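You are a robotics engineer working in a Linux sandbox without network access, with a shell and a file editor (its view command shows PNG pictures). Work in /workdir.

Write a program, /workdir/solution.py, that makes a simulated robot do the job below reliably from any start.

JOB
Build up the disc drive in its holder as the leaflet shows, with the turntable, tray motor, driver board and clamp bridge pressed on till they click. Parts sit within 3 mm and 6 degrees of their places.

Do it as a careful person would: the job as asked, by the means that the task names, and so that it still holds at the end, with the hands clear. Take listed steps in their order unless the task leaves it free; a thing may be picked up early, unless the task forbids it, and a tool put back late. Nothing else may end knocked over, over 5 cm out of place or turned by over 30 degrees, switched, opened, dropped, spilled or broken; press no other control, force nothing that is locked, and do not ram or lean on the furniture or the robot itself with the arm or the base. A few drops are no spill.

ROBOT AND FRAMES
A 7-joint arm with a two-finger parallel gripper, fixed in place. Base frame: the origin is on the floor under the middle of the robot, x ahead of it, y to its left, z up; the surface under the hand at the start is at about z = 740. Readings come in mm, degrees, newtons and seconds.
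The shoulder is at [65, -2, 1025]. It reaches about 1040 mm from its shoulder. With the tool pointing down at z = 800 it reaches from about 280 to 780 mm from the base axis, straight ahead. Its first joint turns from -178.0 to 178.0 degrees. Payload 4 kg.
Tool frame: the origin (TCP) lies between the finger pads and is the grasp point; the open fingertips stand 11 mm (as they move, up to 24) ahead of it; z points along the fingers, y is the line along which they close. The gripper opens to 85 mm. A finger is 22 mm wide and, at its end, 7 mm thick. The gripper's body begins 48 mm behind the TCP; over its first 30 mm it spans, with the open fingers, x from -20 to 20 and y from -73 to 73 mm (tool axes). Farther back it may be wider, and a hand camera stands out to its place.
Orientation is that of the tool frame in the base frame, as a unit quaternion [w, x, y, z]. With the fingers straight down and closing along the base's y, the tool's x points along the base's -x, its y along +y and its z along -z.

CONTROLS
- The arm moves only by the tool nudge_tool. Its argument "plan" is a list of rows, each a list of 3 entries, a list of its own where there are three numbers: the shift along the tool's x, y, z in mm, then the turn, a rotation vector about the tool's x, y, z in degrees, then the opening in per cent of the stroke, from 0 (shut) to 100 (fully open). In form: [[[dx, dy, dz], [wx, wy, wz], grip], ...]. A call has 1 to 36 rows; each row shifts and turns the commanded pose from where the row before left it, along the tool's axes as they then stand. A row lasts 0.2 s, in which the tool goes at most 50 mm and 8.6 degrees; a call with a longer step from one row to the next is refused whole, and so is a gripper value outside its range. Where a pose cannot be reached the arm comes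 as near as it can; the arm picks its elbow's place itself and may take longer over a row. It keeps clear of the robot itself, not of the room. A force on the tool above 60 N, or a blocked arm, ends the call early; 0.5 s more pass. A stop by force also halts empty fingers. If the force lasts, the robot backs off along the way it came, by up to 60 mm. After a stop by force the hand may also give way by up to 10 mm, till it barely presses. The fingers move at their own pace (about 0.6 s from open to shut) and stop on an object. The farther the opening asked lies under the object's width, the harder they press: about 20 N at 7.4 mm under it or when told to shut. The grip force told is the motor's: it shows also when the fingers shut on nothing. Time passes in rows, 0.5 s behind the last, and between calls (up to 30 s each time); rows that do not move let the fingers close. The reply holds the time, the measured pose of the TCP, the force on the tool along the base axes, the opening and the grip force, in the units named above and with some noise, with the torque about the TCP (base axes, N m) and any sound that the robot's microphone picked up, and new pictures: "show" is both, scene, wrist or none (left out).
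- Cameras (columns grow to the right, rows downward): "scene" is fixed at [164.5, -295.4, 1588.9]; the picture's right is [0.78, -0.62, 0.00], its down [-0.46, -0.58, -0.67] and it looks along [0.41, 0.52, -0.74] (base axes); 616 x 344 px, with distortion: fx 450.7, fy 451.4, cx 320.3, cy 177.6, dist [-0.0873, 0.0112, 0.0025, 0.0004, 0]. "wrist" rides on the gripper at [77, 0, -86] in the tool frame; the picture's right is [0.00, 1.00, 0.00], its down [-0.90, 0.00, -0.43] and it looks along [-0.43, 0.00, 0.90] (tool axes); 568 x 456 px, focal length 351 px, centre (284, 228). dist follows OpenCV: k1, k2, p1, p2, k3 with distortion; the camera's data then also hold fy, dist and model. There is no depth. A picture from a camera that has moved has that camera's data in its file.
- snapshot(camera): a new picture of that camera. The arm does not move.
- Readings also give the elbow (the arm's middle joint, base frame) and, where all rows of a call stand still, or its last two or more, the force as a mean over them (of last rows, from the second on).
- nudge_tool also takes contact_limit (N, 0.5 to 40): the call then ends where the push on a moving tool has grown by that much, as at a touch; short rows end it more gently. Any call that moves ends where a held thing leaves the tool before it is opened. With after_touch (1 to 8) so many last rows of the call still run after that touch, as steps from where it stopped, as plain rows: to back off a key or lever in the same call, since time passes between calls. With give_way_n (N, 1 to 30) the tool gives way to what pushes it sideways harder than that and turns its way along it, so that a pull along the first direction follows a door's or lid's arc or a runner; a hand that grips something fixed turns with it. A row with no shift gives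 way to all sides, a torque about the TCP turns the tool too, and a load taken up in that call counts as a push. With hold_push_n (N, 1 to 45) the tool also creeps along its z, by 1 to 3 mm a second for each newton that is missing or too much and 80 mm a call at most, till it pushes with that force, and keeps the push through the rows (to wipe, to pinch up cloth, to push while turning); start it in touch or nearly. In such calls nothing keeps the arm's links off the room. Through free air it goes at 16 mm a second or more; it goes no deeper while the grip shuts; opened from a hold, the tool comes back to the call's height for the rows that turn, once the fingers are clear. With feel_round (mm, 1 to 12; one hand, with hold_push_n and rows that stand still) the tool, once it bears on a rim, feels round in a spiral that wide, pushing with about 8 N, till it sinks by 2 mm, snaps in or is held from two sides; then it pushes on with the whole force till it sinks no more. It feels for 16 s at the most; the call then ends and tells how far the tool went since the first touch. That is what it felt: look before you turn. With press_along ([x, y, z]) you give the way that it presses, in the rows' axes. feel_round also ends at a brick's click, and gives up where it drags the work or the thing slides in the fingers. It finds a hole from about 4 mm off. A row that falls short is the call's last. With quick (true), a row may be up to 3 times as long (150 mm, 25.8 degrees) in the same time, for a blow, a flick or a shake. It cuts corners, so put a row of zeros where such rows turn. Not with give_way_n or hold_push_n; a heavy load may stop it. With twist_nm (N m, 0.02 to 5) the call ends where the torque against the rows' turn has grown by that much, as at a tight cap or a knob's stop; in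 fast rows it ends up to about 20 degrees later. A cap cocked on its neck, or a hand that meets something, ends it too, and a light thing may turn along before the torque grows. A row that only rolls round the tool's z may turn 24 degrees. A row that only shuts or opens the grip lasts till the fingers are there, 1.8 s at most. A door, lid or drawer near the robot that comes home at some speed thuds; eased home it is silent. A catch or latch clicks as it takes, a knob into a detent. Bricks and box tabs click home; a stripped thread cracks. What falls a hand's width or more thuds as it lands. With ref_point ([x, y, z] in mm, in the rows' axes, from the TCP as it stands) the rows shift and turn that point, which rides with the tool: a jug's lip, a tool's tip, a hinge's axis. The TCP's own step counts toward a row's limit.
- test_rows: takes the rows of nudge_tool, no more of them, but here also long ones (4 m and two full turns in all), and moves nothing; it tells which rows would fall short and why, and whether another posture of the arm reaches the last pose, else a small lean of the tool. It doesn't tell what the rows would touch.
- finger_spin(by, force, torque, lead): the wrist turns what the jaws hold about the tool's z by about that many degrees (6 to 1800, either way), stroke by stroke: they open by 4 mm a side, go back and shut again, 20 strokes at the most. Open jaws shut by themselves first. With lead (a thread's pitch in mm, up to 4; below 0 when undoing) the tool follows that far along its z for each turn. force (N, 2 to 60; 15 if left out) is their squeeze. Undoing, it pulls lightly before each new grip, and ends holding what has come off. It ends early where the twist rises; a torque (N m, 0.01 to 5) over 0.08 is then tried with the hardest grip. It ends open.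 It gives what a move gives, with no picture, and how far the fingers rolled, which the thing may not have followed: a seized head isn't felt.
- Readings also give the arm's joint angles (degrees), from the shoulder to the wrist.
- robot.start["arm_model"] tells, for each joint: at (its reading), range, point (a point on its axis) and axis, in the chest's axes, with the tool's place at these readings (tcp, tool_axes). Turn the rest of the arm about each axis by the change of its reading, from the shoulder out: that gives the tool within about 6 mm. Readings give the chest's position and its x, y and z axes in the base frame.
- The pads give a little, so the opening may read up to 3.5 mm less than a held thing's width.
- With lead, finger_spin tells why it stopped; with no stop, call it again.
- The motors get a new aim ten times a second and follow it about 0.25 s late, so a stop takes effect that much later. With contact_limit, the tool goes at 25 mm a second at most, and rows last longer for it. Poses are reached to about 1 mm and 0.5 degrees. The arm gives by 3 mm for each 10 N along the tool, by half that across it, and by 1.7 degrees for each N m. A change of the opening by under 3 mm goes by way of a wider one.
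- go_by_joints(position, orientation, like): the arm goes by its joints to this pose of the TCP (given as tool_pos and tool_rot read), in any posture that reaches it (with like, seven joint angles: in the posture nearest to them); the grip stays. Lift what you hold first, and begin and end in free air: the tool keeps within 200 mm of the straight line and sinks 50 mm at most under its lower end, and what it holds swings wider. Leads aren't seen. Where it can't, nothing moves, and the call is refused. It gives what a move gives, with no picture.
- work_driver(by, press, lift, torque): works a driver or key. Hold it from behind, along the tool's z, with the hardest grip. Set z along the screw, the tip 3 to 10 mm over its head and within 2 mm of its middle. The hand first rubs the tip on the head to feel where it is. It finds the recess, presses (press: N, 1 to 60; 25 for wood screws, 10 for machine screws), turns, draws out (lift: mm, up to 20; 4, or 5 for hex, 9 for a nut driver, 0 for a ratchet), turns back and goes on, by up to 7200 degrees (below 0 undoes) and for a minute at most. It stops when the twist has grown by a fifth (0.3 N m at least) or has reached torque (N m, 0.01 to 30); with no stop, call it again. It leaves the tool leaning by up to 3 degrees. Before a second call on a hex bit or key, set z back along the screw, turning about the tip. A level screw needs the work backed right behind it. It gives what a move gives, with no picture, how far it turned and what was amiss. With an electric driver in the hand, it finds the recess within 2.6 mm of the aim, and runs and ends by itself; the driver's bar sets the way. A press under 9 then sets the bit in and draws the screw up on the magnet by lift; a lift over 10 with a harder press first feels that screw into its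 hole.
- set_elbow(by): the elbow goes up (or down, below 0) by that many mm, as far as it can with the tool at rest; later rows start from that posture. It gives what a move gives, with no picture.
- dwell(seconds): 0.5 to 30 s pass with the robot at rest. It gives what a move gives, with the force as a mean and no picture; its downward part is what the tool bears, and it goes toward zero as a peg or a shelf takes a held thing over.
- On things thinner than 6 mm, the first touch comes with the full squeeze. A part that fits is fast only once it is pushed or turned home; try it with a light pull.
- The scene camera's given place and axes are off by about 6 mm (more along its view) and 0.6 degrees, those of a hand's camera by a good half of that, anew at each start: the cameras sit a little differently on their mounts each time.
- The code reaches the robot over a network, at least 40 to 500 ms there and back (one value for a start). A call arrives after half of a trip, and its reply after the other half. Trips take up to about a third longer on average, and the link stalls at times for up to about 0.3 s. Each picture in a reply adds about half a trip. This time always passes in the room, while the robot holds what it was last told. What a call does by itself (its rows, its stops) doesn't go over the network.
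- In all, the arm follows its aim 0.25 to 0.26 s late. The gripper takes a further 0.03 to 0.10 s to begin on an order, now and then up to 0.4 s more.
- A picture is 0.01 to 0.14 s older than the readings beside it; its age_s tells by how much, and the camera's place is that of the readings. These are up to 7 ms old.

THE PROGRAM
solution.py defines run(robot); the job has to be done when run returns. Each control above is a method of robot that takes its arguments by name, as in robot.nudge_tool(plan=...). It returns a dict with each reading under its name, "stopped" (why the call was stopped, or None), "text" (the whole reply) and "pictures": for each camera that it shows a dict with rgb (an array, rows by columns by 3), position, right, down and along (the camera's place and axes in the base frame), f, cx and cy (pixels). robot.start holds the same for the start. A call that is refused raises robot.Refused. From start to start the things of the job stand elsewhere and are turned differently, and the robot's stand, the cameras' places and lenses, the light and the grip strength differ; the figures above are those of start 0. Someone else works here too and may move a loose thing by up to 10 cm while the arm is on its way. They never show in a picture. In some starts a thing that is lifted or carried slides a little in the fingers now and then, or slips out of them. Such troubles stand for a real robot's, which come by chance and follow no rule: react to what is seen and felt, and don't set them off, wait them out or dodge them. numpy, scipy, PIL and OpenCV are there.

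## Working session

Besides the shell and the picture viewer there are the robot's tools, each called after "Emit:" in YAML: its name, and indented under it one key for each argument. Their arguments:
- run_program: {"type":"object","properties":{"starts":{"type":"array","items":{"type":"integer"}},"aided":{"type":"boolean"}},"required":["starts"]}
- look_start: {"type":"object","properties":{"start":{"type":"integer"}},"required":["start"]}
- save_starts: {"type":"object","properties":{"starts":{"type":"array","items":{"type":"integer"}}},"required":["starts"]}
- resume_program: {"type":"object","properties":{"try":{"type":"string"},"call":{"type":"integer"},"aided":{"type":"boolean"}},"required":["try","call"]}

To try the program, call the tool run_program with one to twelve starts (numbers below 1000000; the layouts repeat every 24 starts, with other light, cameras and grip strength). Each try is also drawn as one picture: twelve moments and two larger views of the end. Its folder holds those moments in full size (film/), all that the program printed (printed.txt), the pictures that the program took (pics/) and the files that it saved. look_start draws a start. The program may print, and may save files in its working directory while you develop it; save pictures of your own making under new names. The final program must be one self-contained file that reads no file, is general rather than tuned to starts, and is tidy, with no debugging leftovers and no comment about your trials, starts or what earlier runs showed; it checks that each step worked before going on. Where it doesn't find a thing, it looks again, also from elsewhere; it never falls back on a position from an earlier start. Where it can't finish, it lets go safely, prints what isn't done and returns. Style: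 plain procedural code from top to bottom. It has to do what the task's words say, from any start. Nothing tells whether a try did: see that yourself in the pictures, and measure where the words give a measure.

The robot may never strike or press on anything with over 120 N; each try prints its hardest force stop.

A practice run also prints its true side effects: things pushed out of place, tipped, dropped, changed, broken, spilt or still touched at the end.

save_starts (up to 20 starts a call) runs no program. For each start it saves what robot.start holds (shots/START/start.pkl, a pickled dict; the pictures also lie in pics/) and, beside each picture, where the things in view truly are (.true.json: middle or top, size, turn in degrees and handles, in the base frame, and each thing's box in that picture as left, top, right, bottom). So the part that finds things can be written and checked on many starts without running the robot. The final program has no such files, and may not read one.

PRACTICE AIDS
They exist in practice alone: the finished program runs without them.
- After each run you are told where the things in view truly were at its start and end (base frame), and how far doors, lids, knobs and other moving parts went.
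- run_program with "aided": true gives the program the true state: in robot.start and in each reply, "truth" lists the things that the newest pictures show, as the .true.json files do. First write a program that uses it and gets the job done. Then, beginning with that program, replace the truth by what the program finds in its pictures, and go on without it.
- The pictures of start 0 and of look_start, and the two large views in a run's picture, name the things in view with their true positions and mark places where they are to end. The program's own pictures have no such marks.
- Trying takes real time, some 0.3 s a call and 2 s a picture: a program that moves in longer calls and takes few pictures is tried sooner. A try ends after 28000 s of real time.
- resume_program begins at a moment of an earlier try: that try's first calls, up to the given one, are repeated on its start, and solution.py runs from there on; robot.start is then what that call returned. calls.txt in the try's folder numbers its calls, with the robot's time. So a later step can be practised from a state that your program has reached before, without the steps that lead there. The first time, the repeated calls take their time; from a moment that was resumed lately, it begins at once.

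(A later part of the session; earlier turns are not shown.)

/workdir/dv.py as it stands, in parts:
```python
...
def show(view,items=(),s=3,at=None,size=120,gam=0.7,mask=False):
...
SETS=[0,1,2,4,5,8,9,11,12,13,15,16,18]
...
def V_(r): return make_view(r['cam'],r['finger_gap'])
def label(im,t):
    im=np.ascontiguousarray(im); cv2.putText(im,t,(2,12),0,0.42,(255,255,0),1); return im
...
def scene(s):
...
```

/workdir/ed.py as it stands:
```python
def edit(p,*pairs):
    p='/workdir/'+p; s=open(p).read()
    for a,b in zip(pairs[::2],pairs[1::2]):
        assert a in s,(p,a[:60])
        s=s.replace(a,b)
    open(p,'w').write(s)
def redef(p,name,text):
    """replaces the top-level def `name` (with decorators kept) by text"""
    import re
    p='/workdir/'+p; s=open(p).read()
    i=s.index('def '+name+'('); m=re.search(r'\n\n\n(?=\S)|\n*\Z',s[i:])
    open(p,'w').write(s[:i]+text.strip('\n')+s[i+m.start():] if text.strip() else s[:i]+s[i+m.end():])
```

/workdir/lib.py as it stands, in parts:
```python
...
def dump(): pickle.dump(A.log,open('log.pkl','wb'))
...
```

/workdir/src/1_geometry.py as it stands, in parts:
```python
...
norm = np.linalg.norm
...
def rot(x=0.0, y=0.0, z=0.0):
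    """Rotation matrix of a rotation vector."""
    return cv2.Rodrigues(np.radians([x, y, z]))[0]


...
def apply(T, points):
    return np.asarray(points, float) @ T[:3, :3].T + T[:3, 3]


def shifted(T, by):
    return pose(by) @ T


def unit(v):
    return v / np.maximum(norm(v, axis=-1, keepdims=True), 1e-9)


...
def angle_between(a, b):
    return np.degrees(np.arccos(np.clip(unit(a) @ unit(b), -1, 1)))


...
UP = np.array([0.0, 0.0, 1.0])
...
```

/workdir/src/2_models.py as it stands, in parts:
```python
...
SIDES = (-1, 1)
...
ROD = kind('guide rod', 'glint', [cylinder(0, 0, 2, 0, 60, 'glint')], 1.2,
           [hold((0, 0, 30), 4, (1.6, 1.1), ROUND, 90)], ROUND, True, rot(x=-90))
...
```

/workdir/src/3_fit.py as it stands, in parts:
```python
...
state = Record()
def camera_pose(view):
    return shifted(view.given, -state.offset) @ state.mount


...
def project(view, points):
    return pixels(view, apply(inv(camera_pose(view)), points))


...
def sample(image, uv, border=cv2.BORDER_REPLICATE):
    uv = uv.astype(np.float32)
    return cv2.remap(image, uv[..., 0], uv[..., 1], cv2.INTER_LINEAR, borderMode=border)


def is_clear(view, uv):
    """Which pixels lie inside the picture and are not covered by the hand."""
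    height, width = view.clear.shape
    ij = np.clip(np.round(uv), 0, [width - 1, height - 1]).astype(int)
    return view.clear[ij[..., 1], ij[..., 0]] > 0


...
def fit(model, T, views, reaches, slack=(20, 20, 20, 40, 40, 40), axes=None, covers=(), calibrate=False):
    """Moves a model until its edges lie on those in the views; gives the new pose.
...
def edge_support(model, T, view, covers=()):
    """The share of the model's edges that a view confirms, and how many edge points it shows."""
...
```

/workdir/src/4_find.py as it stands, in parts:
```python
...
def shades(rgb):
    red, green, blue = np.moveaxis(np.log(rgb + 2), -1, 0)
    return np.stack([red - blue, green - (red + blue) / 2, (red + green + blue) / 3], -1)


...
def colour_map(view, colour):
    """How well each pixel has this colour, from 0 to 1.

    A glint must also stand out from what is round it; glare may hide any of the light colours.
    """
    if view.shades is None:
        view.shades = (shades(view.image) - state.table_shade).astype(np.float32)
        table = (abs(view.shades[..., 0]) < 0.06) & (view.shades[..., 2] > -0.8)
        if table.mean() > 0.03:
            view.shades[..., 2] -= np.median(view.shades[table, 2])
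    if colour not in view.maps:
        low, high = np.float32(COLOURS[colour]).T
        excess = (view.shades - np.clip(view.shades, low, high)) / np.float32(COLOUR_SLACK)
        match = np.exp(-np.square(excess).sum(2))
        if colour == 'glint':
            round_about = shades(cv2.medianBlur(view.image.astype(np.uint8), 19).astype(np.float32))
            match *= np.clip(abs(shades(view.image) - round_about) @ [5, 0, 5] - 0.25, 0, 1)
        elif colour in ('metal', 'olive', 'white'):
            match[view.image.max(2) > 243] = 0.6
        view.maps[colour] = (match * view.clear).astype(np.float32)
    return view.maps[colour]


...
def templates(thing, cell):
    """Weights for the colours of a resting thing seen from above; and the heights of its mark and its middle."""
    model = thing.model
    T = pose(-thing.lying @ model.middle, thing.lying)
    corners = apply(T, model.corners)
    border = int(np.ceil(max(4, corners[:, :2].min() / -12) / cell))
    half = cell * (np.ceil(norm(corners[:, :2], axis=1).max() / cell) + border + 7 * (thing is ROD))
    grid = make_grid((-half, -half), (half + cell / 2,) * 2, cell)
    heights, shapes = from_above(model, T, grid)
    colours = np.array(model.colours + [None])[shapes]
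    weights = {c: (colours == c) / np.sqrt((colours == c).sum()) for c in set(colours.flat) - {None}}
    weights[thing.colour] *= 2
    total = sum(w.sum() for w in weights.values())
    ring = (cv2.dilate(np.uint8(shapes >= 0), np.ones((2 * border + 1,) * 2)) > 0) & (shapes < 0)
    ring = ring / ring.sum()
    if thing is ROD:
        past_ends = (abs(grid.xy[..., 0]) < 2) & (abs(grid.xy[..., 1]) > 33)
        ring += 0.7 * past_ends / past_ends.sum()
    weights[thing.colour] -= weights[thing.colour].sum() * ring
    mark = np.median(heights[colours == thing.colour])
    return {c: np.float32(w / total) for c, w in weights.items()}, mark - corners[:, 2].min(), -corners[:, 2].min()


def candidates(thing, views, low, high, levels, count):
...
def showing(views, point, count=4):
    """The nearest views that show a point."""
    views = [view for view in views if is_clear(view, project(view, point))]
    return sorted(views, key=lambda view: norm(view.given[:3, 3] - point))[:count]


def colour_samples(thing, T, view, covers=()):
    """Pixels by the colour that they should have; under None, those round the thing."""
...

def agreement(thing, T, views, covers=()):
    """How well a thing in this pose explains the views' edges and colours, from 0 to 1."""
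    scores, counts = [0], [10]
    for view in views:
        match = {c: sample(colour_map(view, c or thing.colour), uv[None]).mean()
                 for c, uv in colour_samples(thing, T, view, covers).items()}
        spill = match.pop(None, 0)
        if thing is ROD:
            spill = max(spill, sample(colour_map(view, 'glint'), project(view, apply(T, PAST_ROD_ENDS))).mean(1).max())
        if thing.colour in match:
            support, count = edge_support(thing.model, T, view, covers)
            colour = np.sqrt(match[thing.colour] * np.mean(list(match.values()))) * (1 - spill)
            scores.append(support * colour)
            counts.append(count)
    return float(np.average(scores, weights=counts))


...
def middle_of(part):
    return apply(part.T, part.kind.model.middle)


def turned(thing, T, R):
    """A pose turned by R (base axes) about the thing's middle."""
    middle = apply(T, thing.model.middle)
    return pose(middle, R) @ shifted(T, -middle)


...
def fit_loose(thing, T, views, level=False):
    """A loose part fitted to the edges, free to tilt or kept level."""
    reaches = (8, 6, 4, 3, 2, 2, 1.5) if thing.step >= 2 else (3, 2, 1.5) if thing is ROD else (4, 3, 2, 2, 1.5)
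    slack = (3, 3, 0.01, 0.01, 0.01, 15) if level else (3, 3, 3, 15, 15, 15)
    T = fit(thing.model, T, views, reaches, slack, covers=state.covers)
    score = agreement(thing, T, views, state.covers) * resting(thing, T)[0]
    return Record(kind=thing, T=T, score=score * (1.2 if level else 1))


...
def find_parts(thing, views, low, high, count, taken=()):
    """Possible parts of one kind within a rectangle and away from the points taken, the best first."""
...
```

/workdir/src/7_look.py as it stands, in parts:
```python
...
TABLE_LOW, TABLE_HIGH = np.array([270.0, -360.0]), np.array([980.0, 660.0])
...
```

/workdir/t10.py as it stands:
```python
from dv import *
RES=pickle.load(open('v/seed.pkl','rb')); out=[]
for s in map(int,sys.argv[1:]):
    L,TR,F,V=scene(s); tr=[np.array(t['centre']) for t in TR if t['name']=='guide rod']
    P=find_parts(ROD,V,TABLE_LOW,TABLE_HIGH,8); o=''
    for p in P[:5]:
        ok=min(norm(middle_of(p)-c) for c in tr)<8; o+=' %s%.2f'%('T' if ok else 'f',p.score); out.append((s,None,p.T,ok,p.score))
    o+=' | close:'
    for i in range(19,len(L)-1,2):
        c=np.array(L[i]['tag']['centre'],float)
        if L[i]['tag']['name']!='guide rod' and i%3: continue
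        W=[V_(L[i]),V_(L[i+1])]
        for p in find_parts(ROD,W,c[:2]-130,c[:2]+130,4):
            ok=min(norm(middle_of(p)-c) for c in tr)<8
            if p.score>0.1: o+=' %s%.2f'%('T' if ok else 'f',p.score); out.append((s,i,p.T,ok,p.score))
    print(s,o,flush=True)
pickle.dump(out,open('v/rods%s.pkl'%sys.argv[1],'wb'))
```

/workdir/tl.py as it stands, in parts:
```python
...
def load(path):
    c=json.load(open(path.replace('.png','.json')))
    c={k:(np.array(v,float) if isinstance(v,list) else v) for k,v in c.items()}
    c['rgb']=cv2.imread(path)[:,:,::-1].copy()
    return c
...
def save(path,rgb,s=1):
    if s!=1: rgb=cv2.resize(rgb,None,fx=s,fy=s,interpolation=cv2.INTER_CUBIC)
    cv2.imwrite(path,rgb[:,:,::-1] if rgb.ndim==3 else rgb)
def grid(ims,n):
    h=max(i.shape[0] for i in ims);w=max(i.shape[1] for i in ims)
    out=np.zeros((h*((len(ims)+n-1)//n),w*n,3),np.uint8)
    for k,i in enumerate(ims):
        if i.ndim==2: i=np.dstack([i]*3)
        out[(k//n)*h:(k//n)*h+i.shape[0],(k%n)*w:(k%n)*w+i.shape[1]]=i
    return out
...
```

View /workdir/v/a.png

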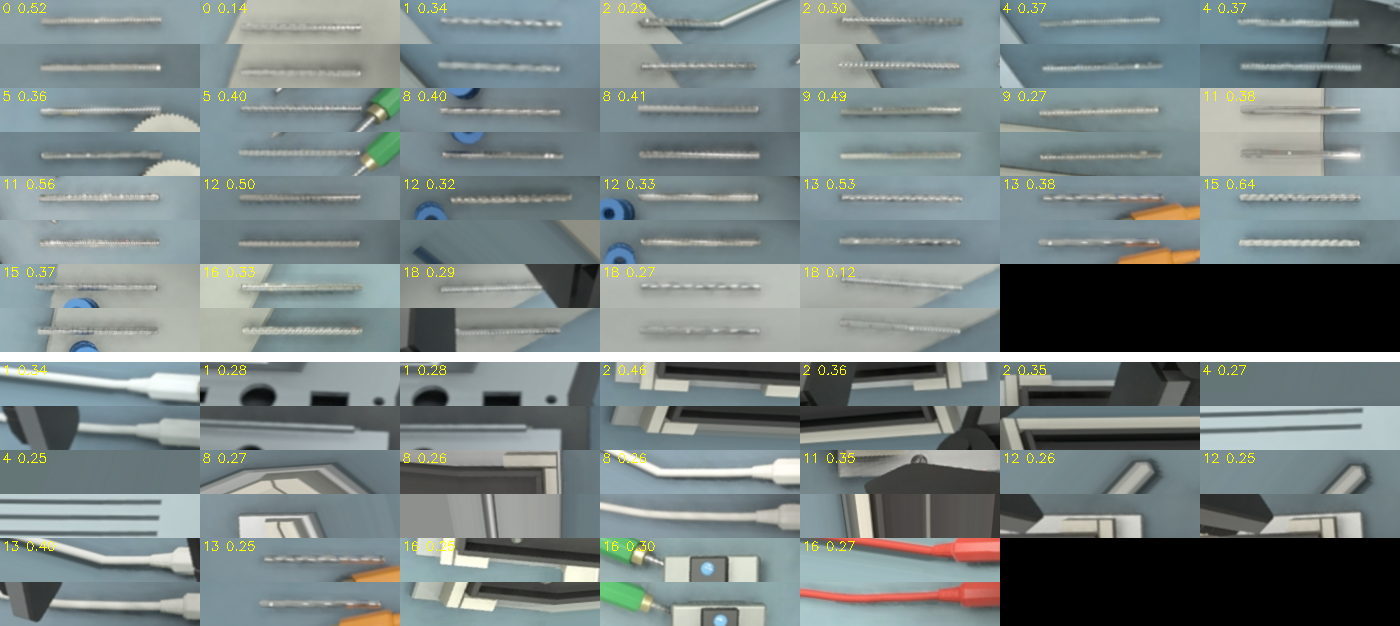

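```bash
cd /workdir; export OMP_NUM_THREADS=1 OPENBLAS_NUM_THREADS=1; cat > t12.py <<'E'
from dv import *
if not os.path.exists('v/strips.pkl'):
    R=pickle.load(open('v/rods0.pkl','rb'))+pickle.load(open('v/rods9.pkl','rb')); D=[]
    for s in SETS:
        L,TR,F,V=scene(s)
        for q,i,T,ok,sc in R:
            if q!=s: continue
            W=showing(V,apply(T,[0,0,30])) if i is None else [V_(L[i]),V_(L[i+1])]; st=[]
            for v in W:
                eye=camera_pose(v)[:3,3]; m=apply(T,[0,0,30]); side=unit(np.cross(T[:3,2],eye-m))
                a,b=np.meshgrid(np.arange(-45,45.1,0.5),np.arange(-7,7.1,0.5)); uv=project(v,m+a[...,None]*T[:3,2]+b[...,None]*side)
                st.append((sample(v.image,uv),is_clear(v,uv)))
            D.append((s,i,ok,sc,st))
    pickle.dump(D,open('v/strips.pkl','wb'))
D=pickle.load(open('v/strips.pkl','rb'))
def feats(im,clear):
    S=shades(im)*[3,3,1.5]; a=np.arange(-45,45.1,0.5)
    left,right=S[2:6].mean(0),S[-6:-2].mean(0); core=S[11:18]
    ridge=np.minimum(norm(core-left,axis=2),norm(core-right,axis=2)).max(0)-0.5*norm(left-right,axis=1)
    r=np.clip(ridge/0.3,0,1); inn=abs(a)<28
    ends=[np.median(r[(a*k>34)]) for k in (1,-1)]
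    g=np.log(core.shape[0]*0+im[11:18].mean(2)+2); sp=np.median(abs(g[:,4:]+g[:,:-4]-2*g[:,2:-2]).max(0)[inn[2:-2]])
    g=np.log(im[np.r_[0:4,-4:0]].mean(2)+2); bg=np.median(abs(g[:,4:]+g[:,:-4]-2*g[:,2:-2]).max(0))
    return r[inn].mean(),min(ends),max(ends),sp,bg
for close in (0,1):
  for want in (True,False):
    rows=[]
    for s,i,ok,sc,st in D:
        f=[feats(*x) for x in st if x[1].mean()>0.95]
        if ok==want and (i is not None)==close and f:
            f=np.mean(f,0); rows.append((f[0]*(1-(f[1]+f[2])/2)*np.clip((f[3]-f[4])/0.06,0.2,1),s,sc,*f))
    rows.sort(reverse=not want); print('close',close,want,len(rows))
    for r in rows[:7]: print('  %.2f s%d sc %.2f in %.2f ends %.2f %.2f speckle %.3f bg %.3f'%r)
E
python t12.py
```

```text
close 0 True 20
  0.07 s1 sc 0.15 in 0.37 ends 0.02 0.04 speckle 0.020 bg 0.009
  0.61 s13 sc 0.31 in 0.69 ends 0.01 0.22 speckle 0.088 bg 0.013
  0.69 s1 sc 0.49 in 1.00 ends 0.00 0.02 speckle 0.050 bg 0.008
  0.71 s15 sc 0.41 in 0.73 ends 0.00 0.04 speckle 0.219 bg 0.015
  0.73 s5 sc 0.43 in 1.00 ends 0.02 0.52 speckle 0.092 bg 0.014
  0.78 s9 sc 0.43 in 1.00 ends 0.00 0.07 speckle 0.056 bg 0.007
  0.80 s16 sc 0.40 in 0.84 ends 0.03 0.06 speckle 0.124 bg 0.015
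close 0 False 40
  0.70 s16 sc 0.21 in 0.84 ends 0.00 0.34 speckle 0.143 bg 0.017
  0.50 s11 sc 0.45 in 1.00 ends 0.00 1.00 speckle 0.158 bg 0.036
  0.40 s16 sc 0.20 in 0.60 ends 0.00 0.67 speckle 0.077 bg 0.014
  0.39 s9 sc 0.34 in 0.77 ends 0.00 1.00 speckle 0.102 bg 0.024
  0.38 s5 sc 0.19 in 1.00 ends 0.00 0.00 speckle 0.036 bg 0.013
  0.35 s13 sc 0.29 in 0.94 ends 0.00 0.00 speckle 0.047 bg 0.025
  0.33 s0 sc 0.27 in 0.98 ends 0.00 0.00 speckle 0.039 bg 0.019
close 1 True 41
  0.31 s0 sc 0.14 in 0.43 ends 0.00 0.01 speckle 0.060 bg 0.017
  0.35 s8 sc 0.37 in 1.00 ends 0.00 0.02 speckle 0.036 bg 0.015
  0.49 s18 sc 0.12 in 0.49 ends 0.00 0.01 speckle 0.080 bg 0.016
  0.55 s11 sc 0.38 in 0.98 ends 0.01 0.03 speckle 0.046 bg 0.011
  0.61 s13 sc 0.39 in 0.77 ends 0.00 0.06 speckle 0.061 bg 0.012
  0.73 s15 sc 0.23 in 0.73 ends 0.00 0.02 speckle 0.265 bg 0.031
  0.74 s5 sc 0.40 in 1.00 ends 0.00 0.51 speckle 0.164 bg 0.021
close 1 False 130
  0.93 s8 sc 0.22 in 0.97 ends 0.03 0.05 speckle 0.085 bg 0.013
  0.91 s12 sc 0.19 in 0.93 ends 0.01 0.04 speckle 0.137 bg 0.011
  0.87 s12 sc 0.20 in 0.92 ends 0.01 0.09 speckle 0.199 bg 0.017
  0.86 s13 sc 0.25 in 0.88 ends 0.00 0.05 speckle 0.113 bg 0.013
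  0.86 s2 sc 0.14 in 0.86 ends 0.00 0.00 speckle 0.173 bg 0.018
  0.84 s8 sc 0.18 in 0.86 ends 0.02 0.04 speckle 0.075 bg 0.014
  0.81 s8 sc 0.14 in 0.82 ends 0.01 0.03 speckle 0.101 bg 0.018
```

```bash
cd /workdir; export OMP_NUM_THREADS=1 OPENBLAS_NUM_THREADS=1; cat >> t12.py <<'E'
ims=[]
for s,i,ok,sc,st in D:
    st=[x for x in st if x[1].mean()>0.95]
    if st and not ok:
        f=np.mean([feats(*x) for x in st],0); m=f[0]*(1-(f[1]+f[2])/2)*np.clip((f[3]-f[4])/0.06,0.2,1)
        if m>0.25: ims.append((m,label(np.vstack([np.zeros((14,181,3),np.uint8)]+[np.uint8(255*(x[0]/255)**0.7) for x in st[:2]]),'%d %s m%.2f sc%.2f n%d'%(s,i,m,sc,len(st)))))
save('v/a.png',grid([x[1] for x in sorted(ims,key=lambda x:-x[0])],7))
E
python t12.py >/dev/null
```

```text
(no output)
```

View /workdir/v/a.png

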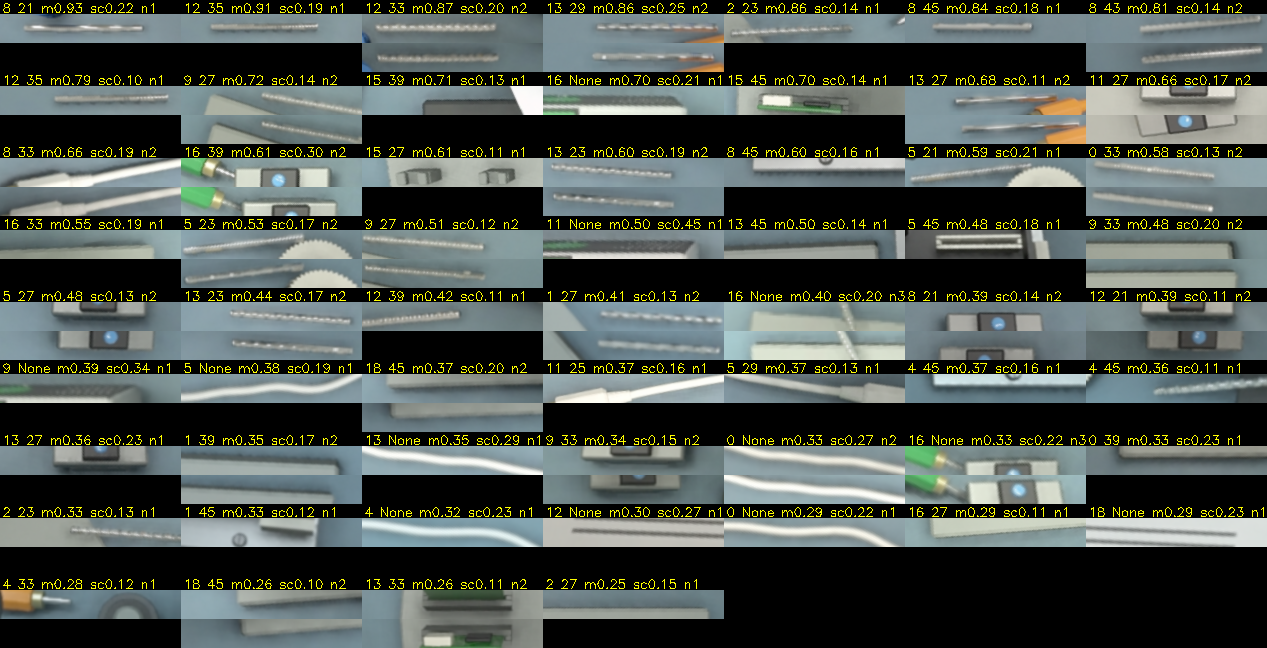

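```bash
cd /workdir; export OMP_NUM_THREADS=1 OPENBLAS_NUM_THREADS=1; python - <<'E'
from ed import *
redef('src/4_find.py','agreement','''
def rod_likeness(T, view):
    """How much a view shows a thin, sparkling bar here, with the same ground on both sides and free ends."""
    middle = apply(T, ROD.model.middle)
    side = unit(np.cross(T[:3, 2], camera_pose(view)[:3, 3] - middle))
    along, across = np.meshgrid(np.arange(-44, 45.0), np.arange(-6, 6.1, 0.75))
    uv = project(view, middle + along[..., None] * T[:3, 2] + across[..., None] * side)
    strip = shades(sample(view.image, uv)) * [10, 10, 5]
    clear = is_clear(view, uv).all(0)
    on_rod = clear & (abs(along[0]) < 28)
    if on_rod.sum() < 20:
        return 0.0
    uneven = norm(strip[1] - strip[-2], axis=1)
    apart = np.minimum(norm(strip - strip[1], axis=2), norm(strip - strip[-2], axis=2))
    ridge = np.clip(apart[6:11].max(0), 0, 1) / (1 + uneven ** 2)
    goes_on = np.clip(np.maximum(apart.max(0), uneven) - 0.3, 0, 1) * clear
    ends = sorted(np.median(goes_on[sign * along[0] > 33]) for sign in SIDES)
    sparkle = np.median(abs(np.diff(strip[6:11, on_rod, 2], 2)).max(0))
    return np.mean(ridge[on_rod]) * (1 - 0.7 * ends[0]) * (1 - 0.3 * ends[1]) * np.clip(sparkle / 0.25, 0.3, 1)


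def colour_match(thing, T, view, covers):
    """How well the pixels on a thing have its colours, and those round it have not."""
    match = {c: sample(colour_map(view, c or thing.colour), uv[None]).mean()
             for c, uv in colour_samples(thing, T, view, covers).items()}
    spill = match.pop(None, 0)
    return np.sqrt(match[thing.colour] * np.mean(list(match.values()))) * (1 - spill) if thing.colour in match else 0.0


def agreement(thing, T, views, covers=()):
    """How well a thing in this pose explains the views' edges and colours, from 0 to 1."""
    scores, counts = [0], [10]
    for view in views:
        support, count = edge_support(thing.model, T, view, covers)
        if count:
            scores.append(support * (rod_likeness(T, view) if thing is ROD else colour_match(thing, T, view, covers)))
            counts.append(count)
    return float(np.average(scores, weights=counts))
''')
edit('t10.py',"if p.score>0.1:","if p.score>0.12 or ok:","P=find_parts(ROD,V,TABLE_LOW,TABLE_HIGH,8)","P=find_parts(ROD,V,TABLE_LOW,TABLE_HIGH,10)","from dv import *","from dv import *\nimport dv; dv.CONVINCING=2")
E
(python t10.py 0 1 2 4 5 8 > v/o1.txt 2>&1 & python t10.py 9 11 12 13 15 16 18 > v/o2.txt 2>&1; wait); cat v/o1.txt v/o2.txt
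```

```text
0  T0.54 f0.11 f0.08 f0.08 f0.04 | close: T0.64 f0.21 T0.29 f0.21
1  T0.39 T0.12 f0.11 f0.10 f0.06 | close: T0.12 T0.28 T0.03 T0.30 f0.13
2  f0.34 f0.33 T0.28 f0.14 f0.13 | close: T0.25 T0.06 T0.35
4  T0.35 T0.33 f0.08 f0.03 f0.03 | close: T0.34 f0.19 f0.19 T0.24 T0.33 f0.20
5  T0.33 T0.29 f0.21 f0.13 f0.11 | close: T0.23 f0.12 T0.26 f0.15 T0.36 T0.47
8  T0.45 T0.39 f0.35 f0.33 f0.19 | close: f0.27 T0.37 T0.39 f0.14 T0.43 f0.14 T0.31 f0.23
9  f0.56 f0.55 T0.40 f0.34 T0.23 | close: T0.61 T0.20 f0.13
11  T0.62 f0.58 f0.24 f0.23 f0.19 | close: T0.56 T0.63 f0.16 T0.56 T0.47 T0.74 f0.16
12  T0.44 f0.43 T0.34 f0.28 f0.26 | close: T0.45 T0.61 T0.23 T0.50 f0.28 T0.28 f0.15 f0.28 f0.22 T0.22 T0.23
13  T0.53 T0.26 f0.21 f0.18 f0.08 | close: T0.49 f0.32 T0.61 f0.30 f0.28 T0.26 T0.28 f0.25 f0.12 T0.50 f0.26
15  T0.60 T0.48 f0.16 f0.14 f0.14 | close: T0.71 T0.51 f0.24 T0.58 f0.13 T0.55 f0.20 T0.24 f0.14
16  T0.43 f0.22 f0.12 f0.07 f0.04 | close: T0.37 T0.23
18  f0.34 f0.33 f0.32 f0.24 f0.07 | close: T0.60 T0.44 f0.13 T0.18 T0.40
```

```bash
cd /workdir; export OMP_NUM_THREADS=1 OPENBLAS_NUM_THREADS=1; python - <<'E'
from dv import *
R=pickle.load(open('v/rods0.pkl','rb'))+pickle.load(open('v/rods9.pkl','rb')); ims=[]
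for s in SETS:
    L,TR,F,V=scene(s)
    for q,i,T,ok,sc in R:
        if q==s and (not ok and sc>0.27 or ok and sc<0.2):
            m=apply(T,[0,0,30]); W=showing(V,m) if i is None else [v for v in (V_(L[i]),V_(L[i+1])) if is_clear(v,project(v,m))]
            if W: ims.append(label(show(W[0],[(ROD.model,T)],s=1.3,at=m,size=150),'%d %s %s%.2f n%d z%.0f'%(s,i,'T' if ok else 'f',sc,len(W),m[2])))
save('v/a.png',grid(ims,8))
E
```

```text
(no output)
```

View /workdir/v/a.png

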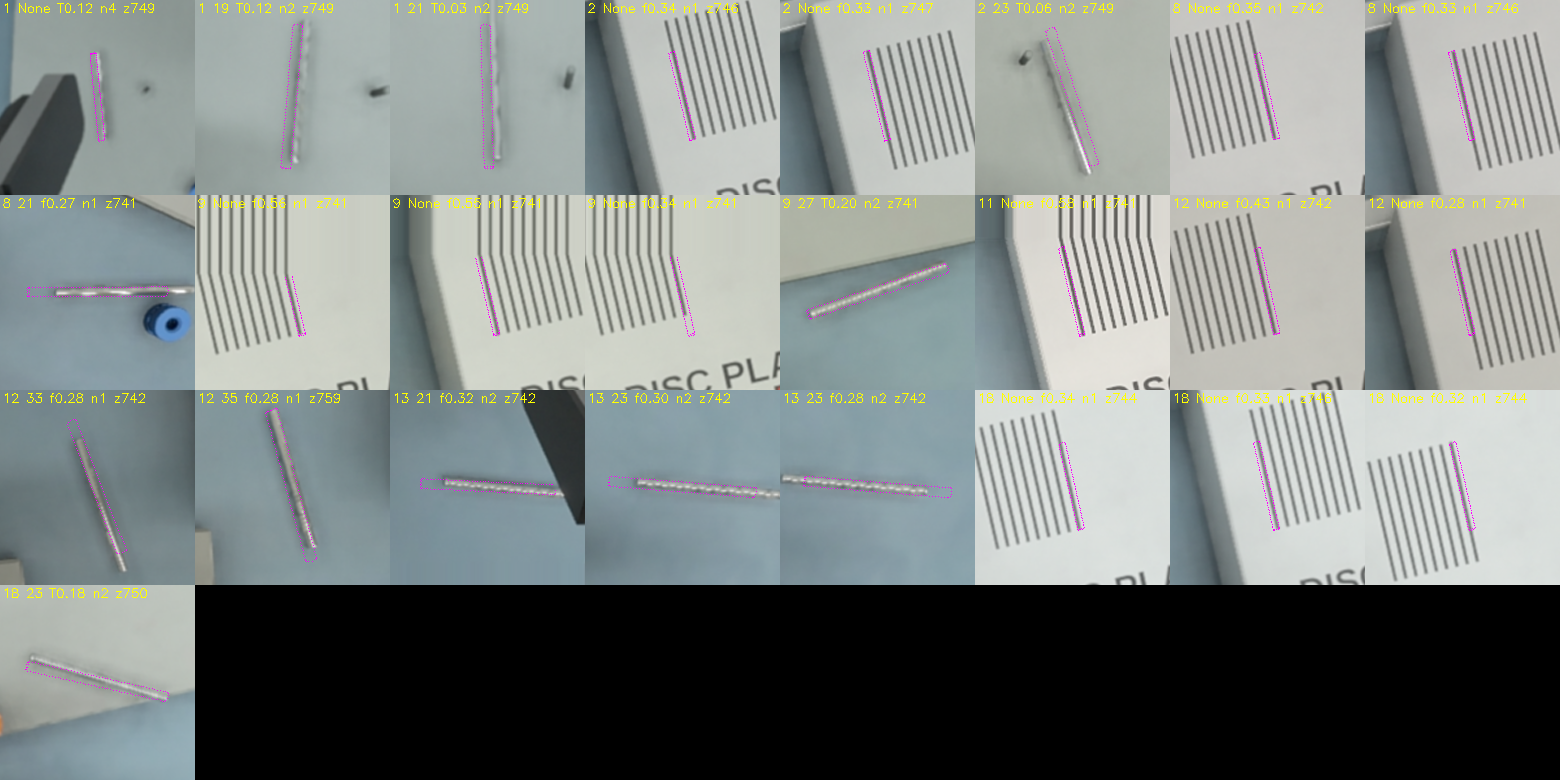

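```bash
cd /workdir; export OMP_NUM_THREADS=1 OPENBLAS_NUM_THREADS=1; python - <<'E'
from ed import *
edit('src/4_find.py','''            match *= np.clip(abs(shades(view.image) - round_about) @ [5, 0, 5] - 0.25, 0, 1)''',
'''            warmer, _, lighter = np.moveaxis(shades(view.image) - round_about, -1, 0)
            grain = cv2.GaussianBlur(abs(lighter - cv2.GaussianBlur(lighter, (0, 0), 1.5)), (0, 0), 1.2)
            match *= np.clip(4 * abs(warmer) + 4 * np.maximum(lighter, 0) + 12 * grain - 0.2, 0, 1)''',
'''    return np.mean(ridge[on_rod]) * (1 - 0.7 * ends[0]) * (1 - 0.3 * ends[1]) * np.clip(sparkle / 0.25, 0.3, 1)''',
'''    darker = np.median((strip[[1, -2], :, 2].min(0) - strip[6:11, :, 2].min(0))[on_rod])
    return (np.mean(ridge[on_rod]) * (1 - 0.7 * ends[0]) * (1 - 0.3 * ends[1])
            * np.clip(sparkle / 0.25, 0.3, 1) * np.clip(2 - darker, 0, 1))


def gleam(T, views):
    """How much more it glints on a rod in this pose than beside it and past its ends."""
    total = 0.0
    for view in views:
        side = unit(np.cross(T[:3, 2], camera_pose(view)[:3, 3] - T[:3, 3]))
        along, across = np.meshgrid(np.arange(-7.5, 68), [-4, -3, -1.2, 0, 1.2, 3, 4])
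        uv = project(view, T[:3, 3] + along[..., None] * T[:3, 2] + across[..., None] * side)
        glint = sample(colour_map(view, 'glint'), uv)
        ridge = (glint[2:5].mean(0) - glint[[0, 1, 5, 6]].mean(0)) * is_clear(view, uv[3])
        total += ridge[8:-8].sum() - ridge[:8].sum() - ridge[-8:].sum()
    return total / 60 / max(len(views), 1)


def fit_rod(T, views, freedom):
    """Moves a rod to where it gleams most; freedom: rows of a shift and a turn (base axes) that it may make."""
    best = gleam(T, views)
    for size in (4, 2, 2, 1, 1, 0.5, 0.5, 0.25):
        for change in size * np.vstack([freedom, np.negative(freedom)]):
            other = shifted(turned(ROD, T, rot(*change[3:])), change[:3])
            if gleam(other, views) > best:
                T, best = other, gleam(other, views)
    return T''',
'''        support, count = edge_support(thing.model, T, view, covers)
        if count:
            scores.append(support * (rod_likeness(T, view) if thing is ROD else colour_match(thing, T, view, covers)))
            counts.append(count)''','''        support, count = edge_support(thing.model, T, view, covers)
        if count and thing is ROD:
            scores.append(rod_likeness(T, view) * np.sqrt(max(gleam(T, [view]), 0)))
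        elif count:
            scores.append(support * colour_match(thing, T, view, covers))
        counts += [count] * bool(count)''',
'''    reaches = (8, 6, 4, 3, 2, 2, 1.5) if thing.step >= 2 else (3, 2, 1.5) if thing is ROD else (4, 3, 2, 2, 1.5)
    slack = (3, 3, 0.01, 0.01, 0.01, 15) if level else (3, 3, 3, 15, 15, 15)
    T = fit(thing.model, T, views, reaches, slack, covers=state.covers)
''','''    if thing is ROD:
        along, side = T[:3, 2], unit(np.cross(UP, T[:3, 2]))
        freedom = [(*side, 0, 0, 0), (0, 0, 0, 0, 0, 2), (*along, 0, 0, 0), (0, 0, 1, 0, 0, 0), (0, 0, 0, *2 * side)]
        T = fit_rod(T, views, freedom[:3] if level else freedom)
    else:
        slack = (3, 3, 0.01, 0.01, 0.01, 15) if level else (3, 3, 3, 15, 15, 15)
        T = fit(thing.model, T, views, (8, 6, 4, 3, 2, 2, 1.5)[0 if thing.step >= 2 else 2:], slack, covers=state.covers)
''')
edit('t10.py',"o+=' %s%.2f'%('T' if ok else 'f',p.score); out.append((s,i,","o+=' %s%.2f'%('T' if ok else 'f',p.score)+(' %s/%.0f'%(((middle_of(p)-c)@np.c_[p.T[:3,2],np.cross(UP,p.T[:3,2]),UP]).round(1),90-angle_between(p.T[:3,2],UP)) if norm(middle_of(p)-c)<8 else ''); out.append((s,i,")
E
(python t10.py 0 1 2 4 5 8 > v/o1.txt 2>&1 & python t10.py 9 11 12 13 15 16 18 > v/o2.txt 2>&1; wait); cat v/o1.txt v/o2.txt
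```

```text
0  T0.90 f0.13 f0.07 f0.04 f0.03 | close: T0.97 [ 0.2 -0.5 -0.3]/-0 f0.20 f0.39 T0.67 [ 0.8  0.2 -0.3]/-0 f0.14
1  T0.54 T0.31 f0.06 f0.05 f0.05 | close: T0.42 [ 0.3 -0.5 -0.8]/0 T0.68 f0.57 T0.25 T0.69 [-0.   0.3 -0.8]/-0
2  T0.63 T0.45 f0.15 f0.05 f0.04 | close: T0.54 T0.55 [ 0.5 -0.5 -0.6]/0 f0.42 f0.28 T0.01 T0.65 T0.54 [-0.7 -0.4  1.2]/-4
4  T0.50 T0.35 f0.09 f0.05 f0.04 | close: T0.79 [ 0.  -0.3  0.1]/-0 T0.40 [-0.1  0.   2.1]/14 T0.42
5  T0.51 T0.50 f0.20 f0.07 f0.03 | close: T0.53 T0.54 [-0.   0.3 -0.2]/-0 f0.17 f0.13 T0.66 [-0.6 -0.  -0.2]/0 f0.12 T0.69
8  T0.71 T0.64 f0.15 f0.08 f0.08 | close: T0.74 T0.60 [ 0.6 -0.5 -0.7]/0 T0.35 f0.15 T0.90 [-0.1 -0.4 -0.7]/-0 f0.34 f0.13 T0.81
9  T0.67 T0.43 f0.15 f0.05 f0.03 | close: T0.76 [-0.2 -0.6 -0.9]/0 T0.57 [-0.3 -0.7 -0.9]/-0 f0.15 f0.40
11  T0.92 T0.53 f0.17 f0.13 f0.06 | close: T0.26 [ 0.7 -0.7 -0.8]/0 T0.92 [ 0.3 -0.2 -0.8]/0 f0.16 T0.72 T0.67 T0.46
12  T0.69 T0.54 f0.16 f0.10 f0.06 | close: T0.79 T0.86 [ 0.2 -0.7  1.9]/2 T0.42 T0.96 T0.55 T0.57 [ 0.5 -0.6 -0.1]/0 T0.44 T0.62 f0.35
13  T0.76 T0.34 f0.34 f0.22 f0.17 | close: T0.95 T0.99 [ 0.2  0.4 -0.2]/-0 T0.28 f0.23 f0.45 T0.38 [-0.3  1.  -0.2]/0 f0.12 T0.59 f0.31
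15  T0.87 f0.46 T0.46 f0.22 f0.05 | close: T0.97 [-0.9  0.1 -0.4]/-0 f0.22 T0.89 f0.13 T0.57 f0.18 T0.59 [ 0.3 -0.1 -0.4]/0 T0.21
16  T0.56 T0.53 f0.05 f0.03 f0.03 | close: T0.50 [ 0.5 -0.6 -0.8]/0 T0.50 [ 0.7 -0.1 -1.3]/-9 T0.35
18  T0.55 T0.29 f0.15 f0.06 f0.04 | close: T0.49 f0.13 T0.44 [ 0.2 -1.   0.3]/0 T0.41
```

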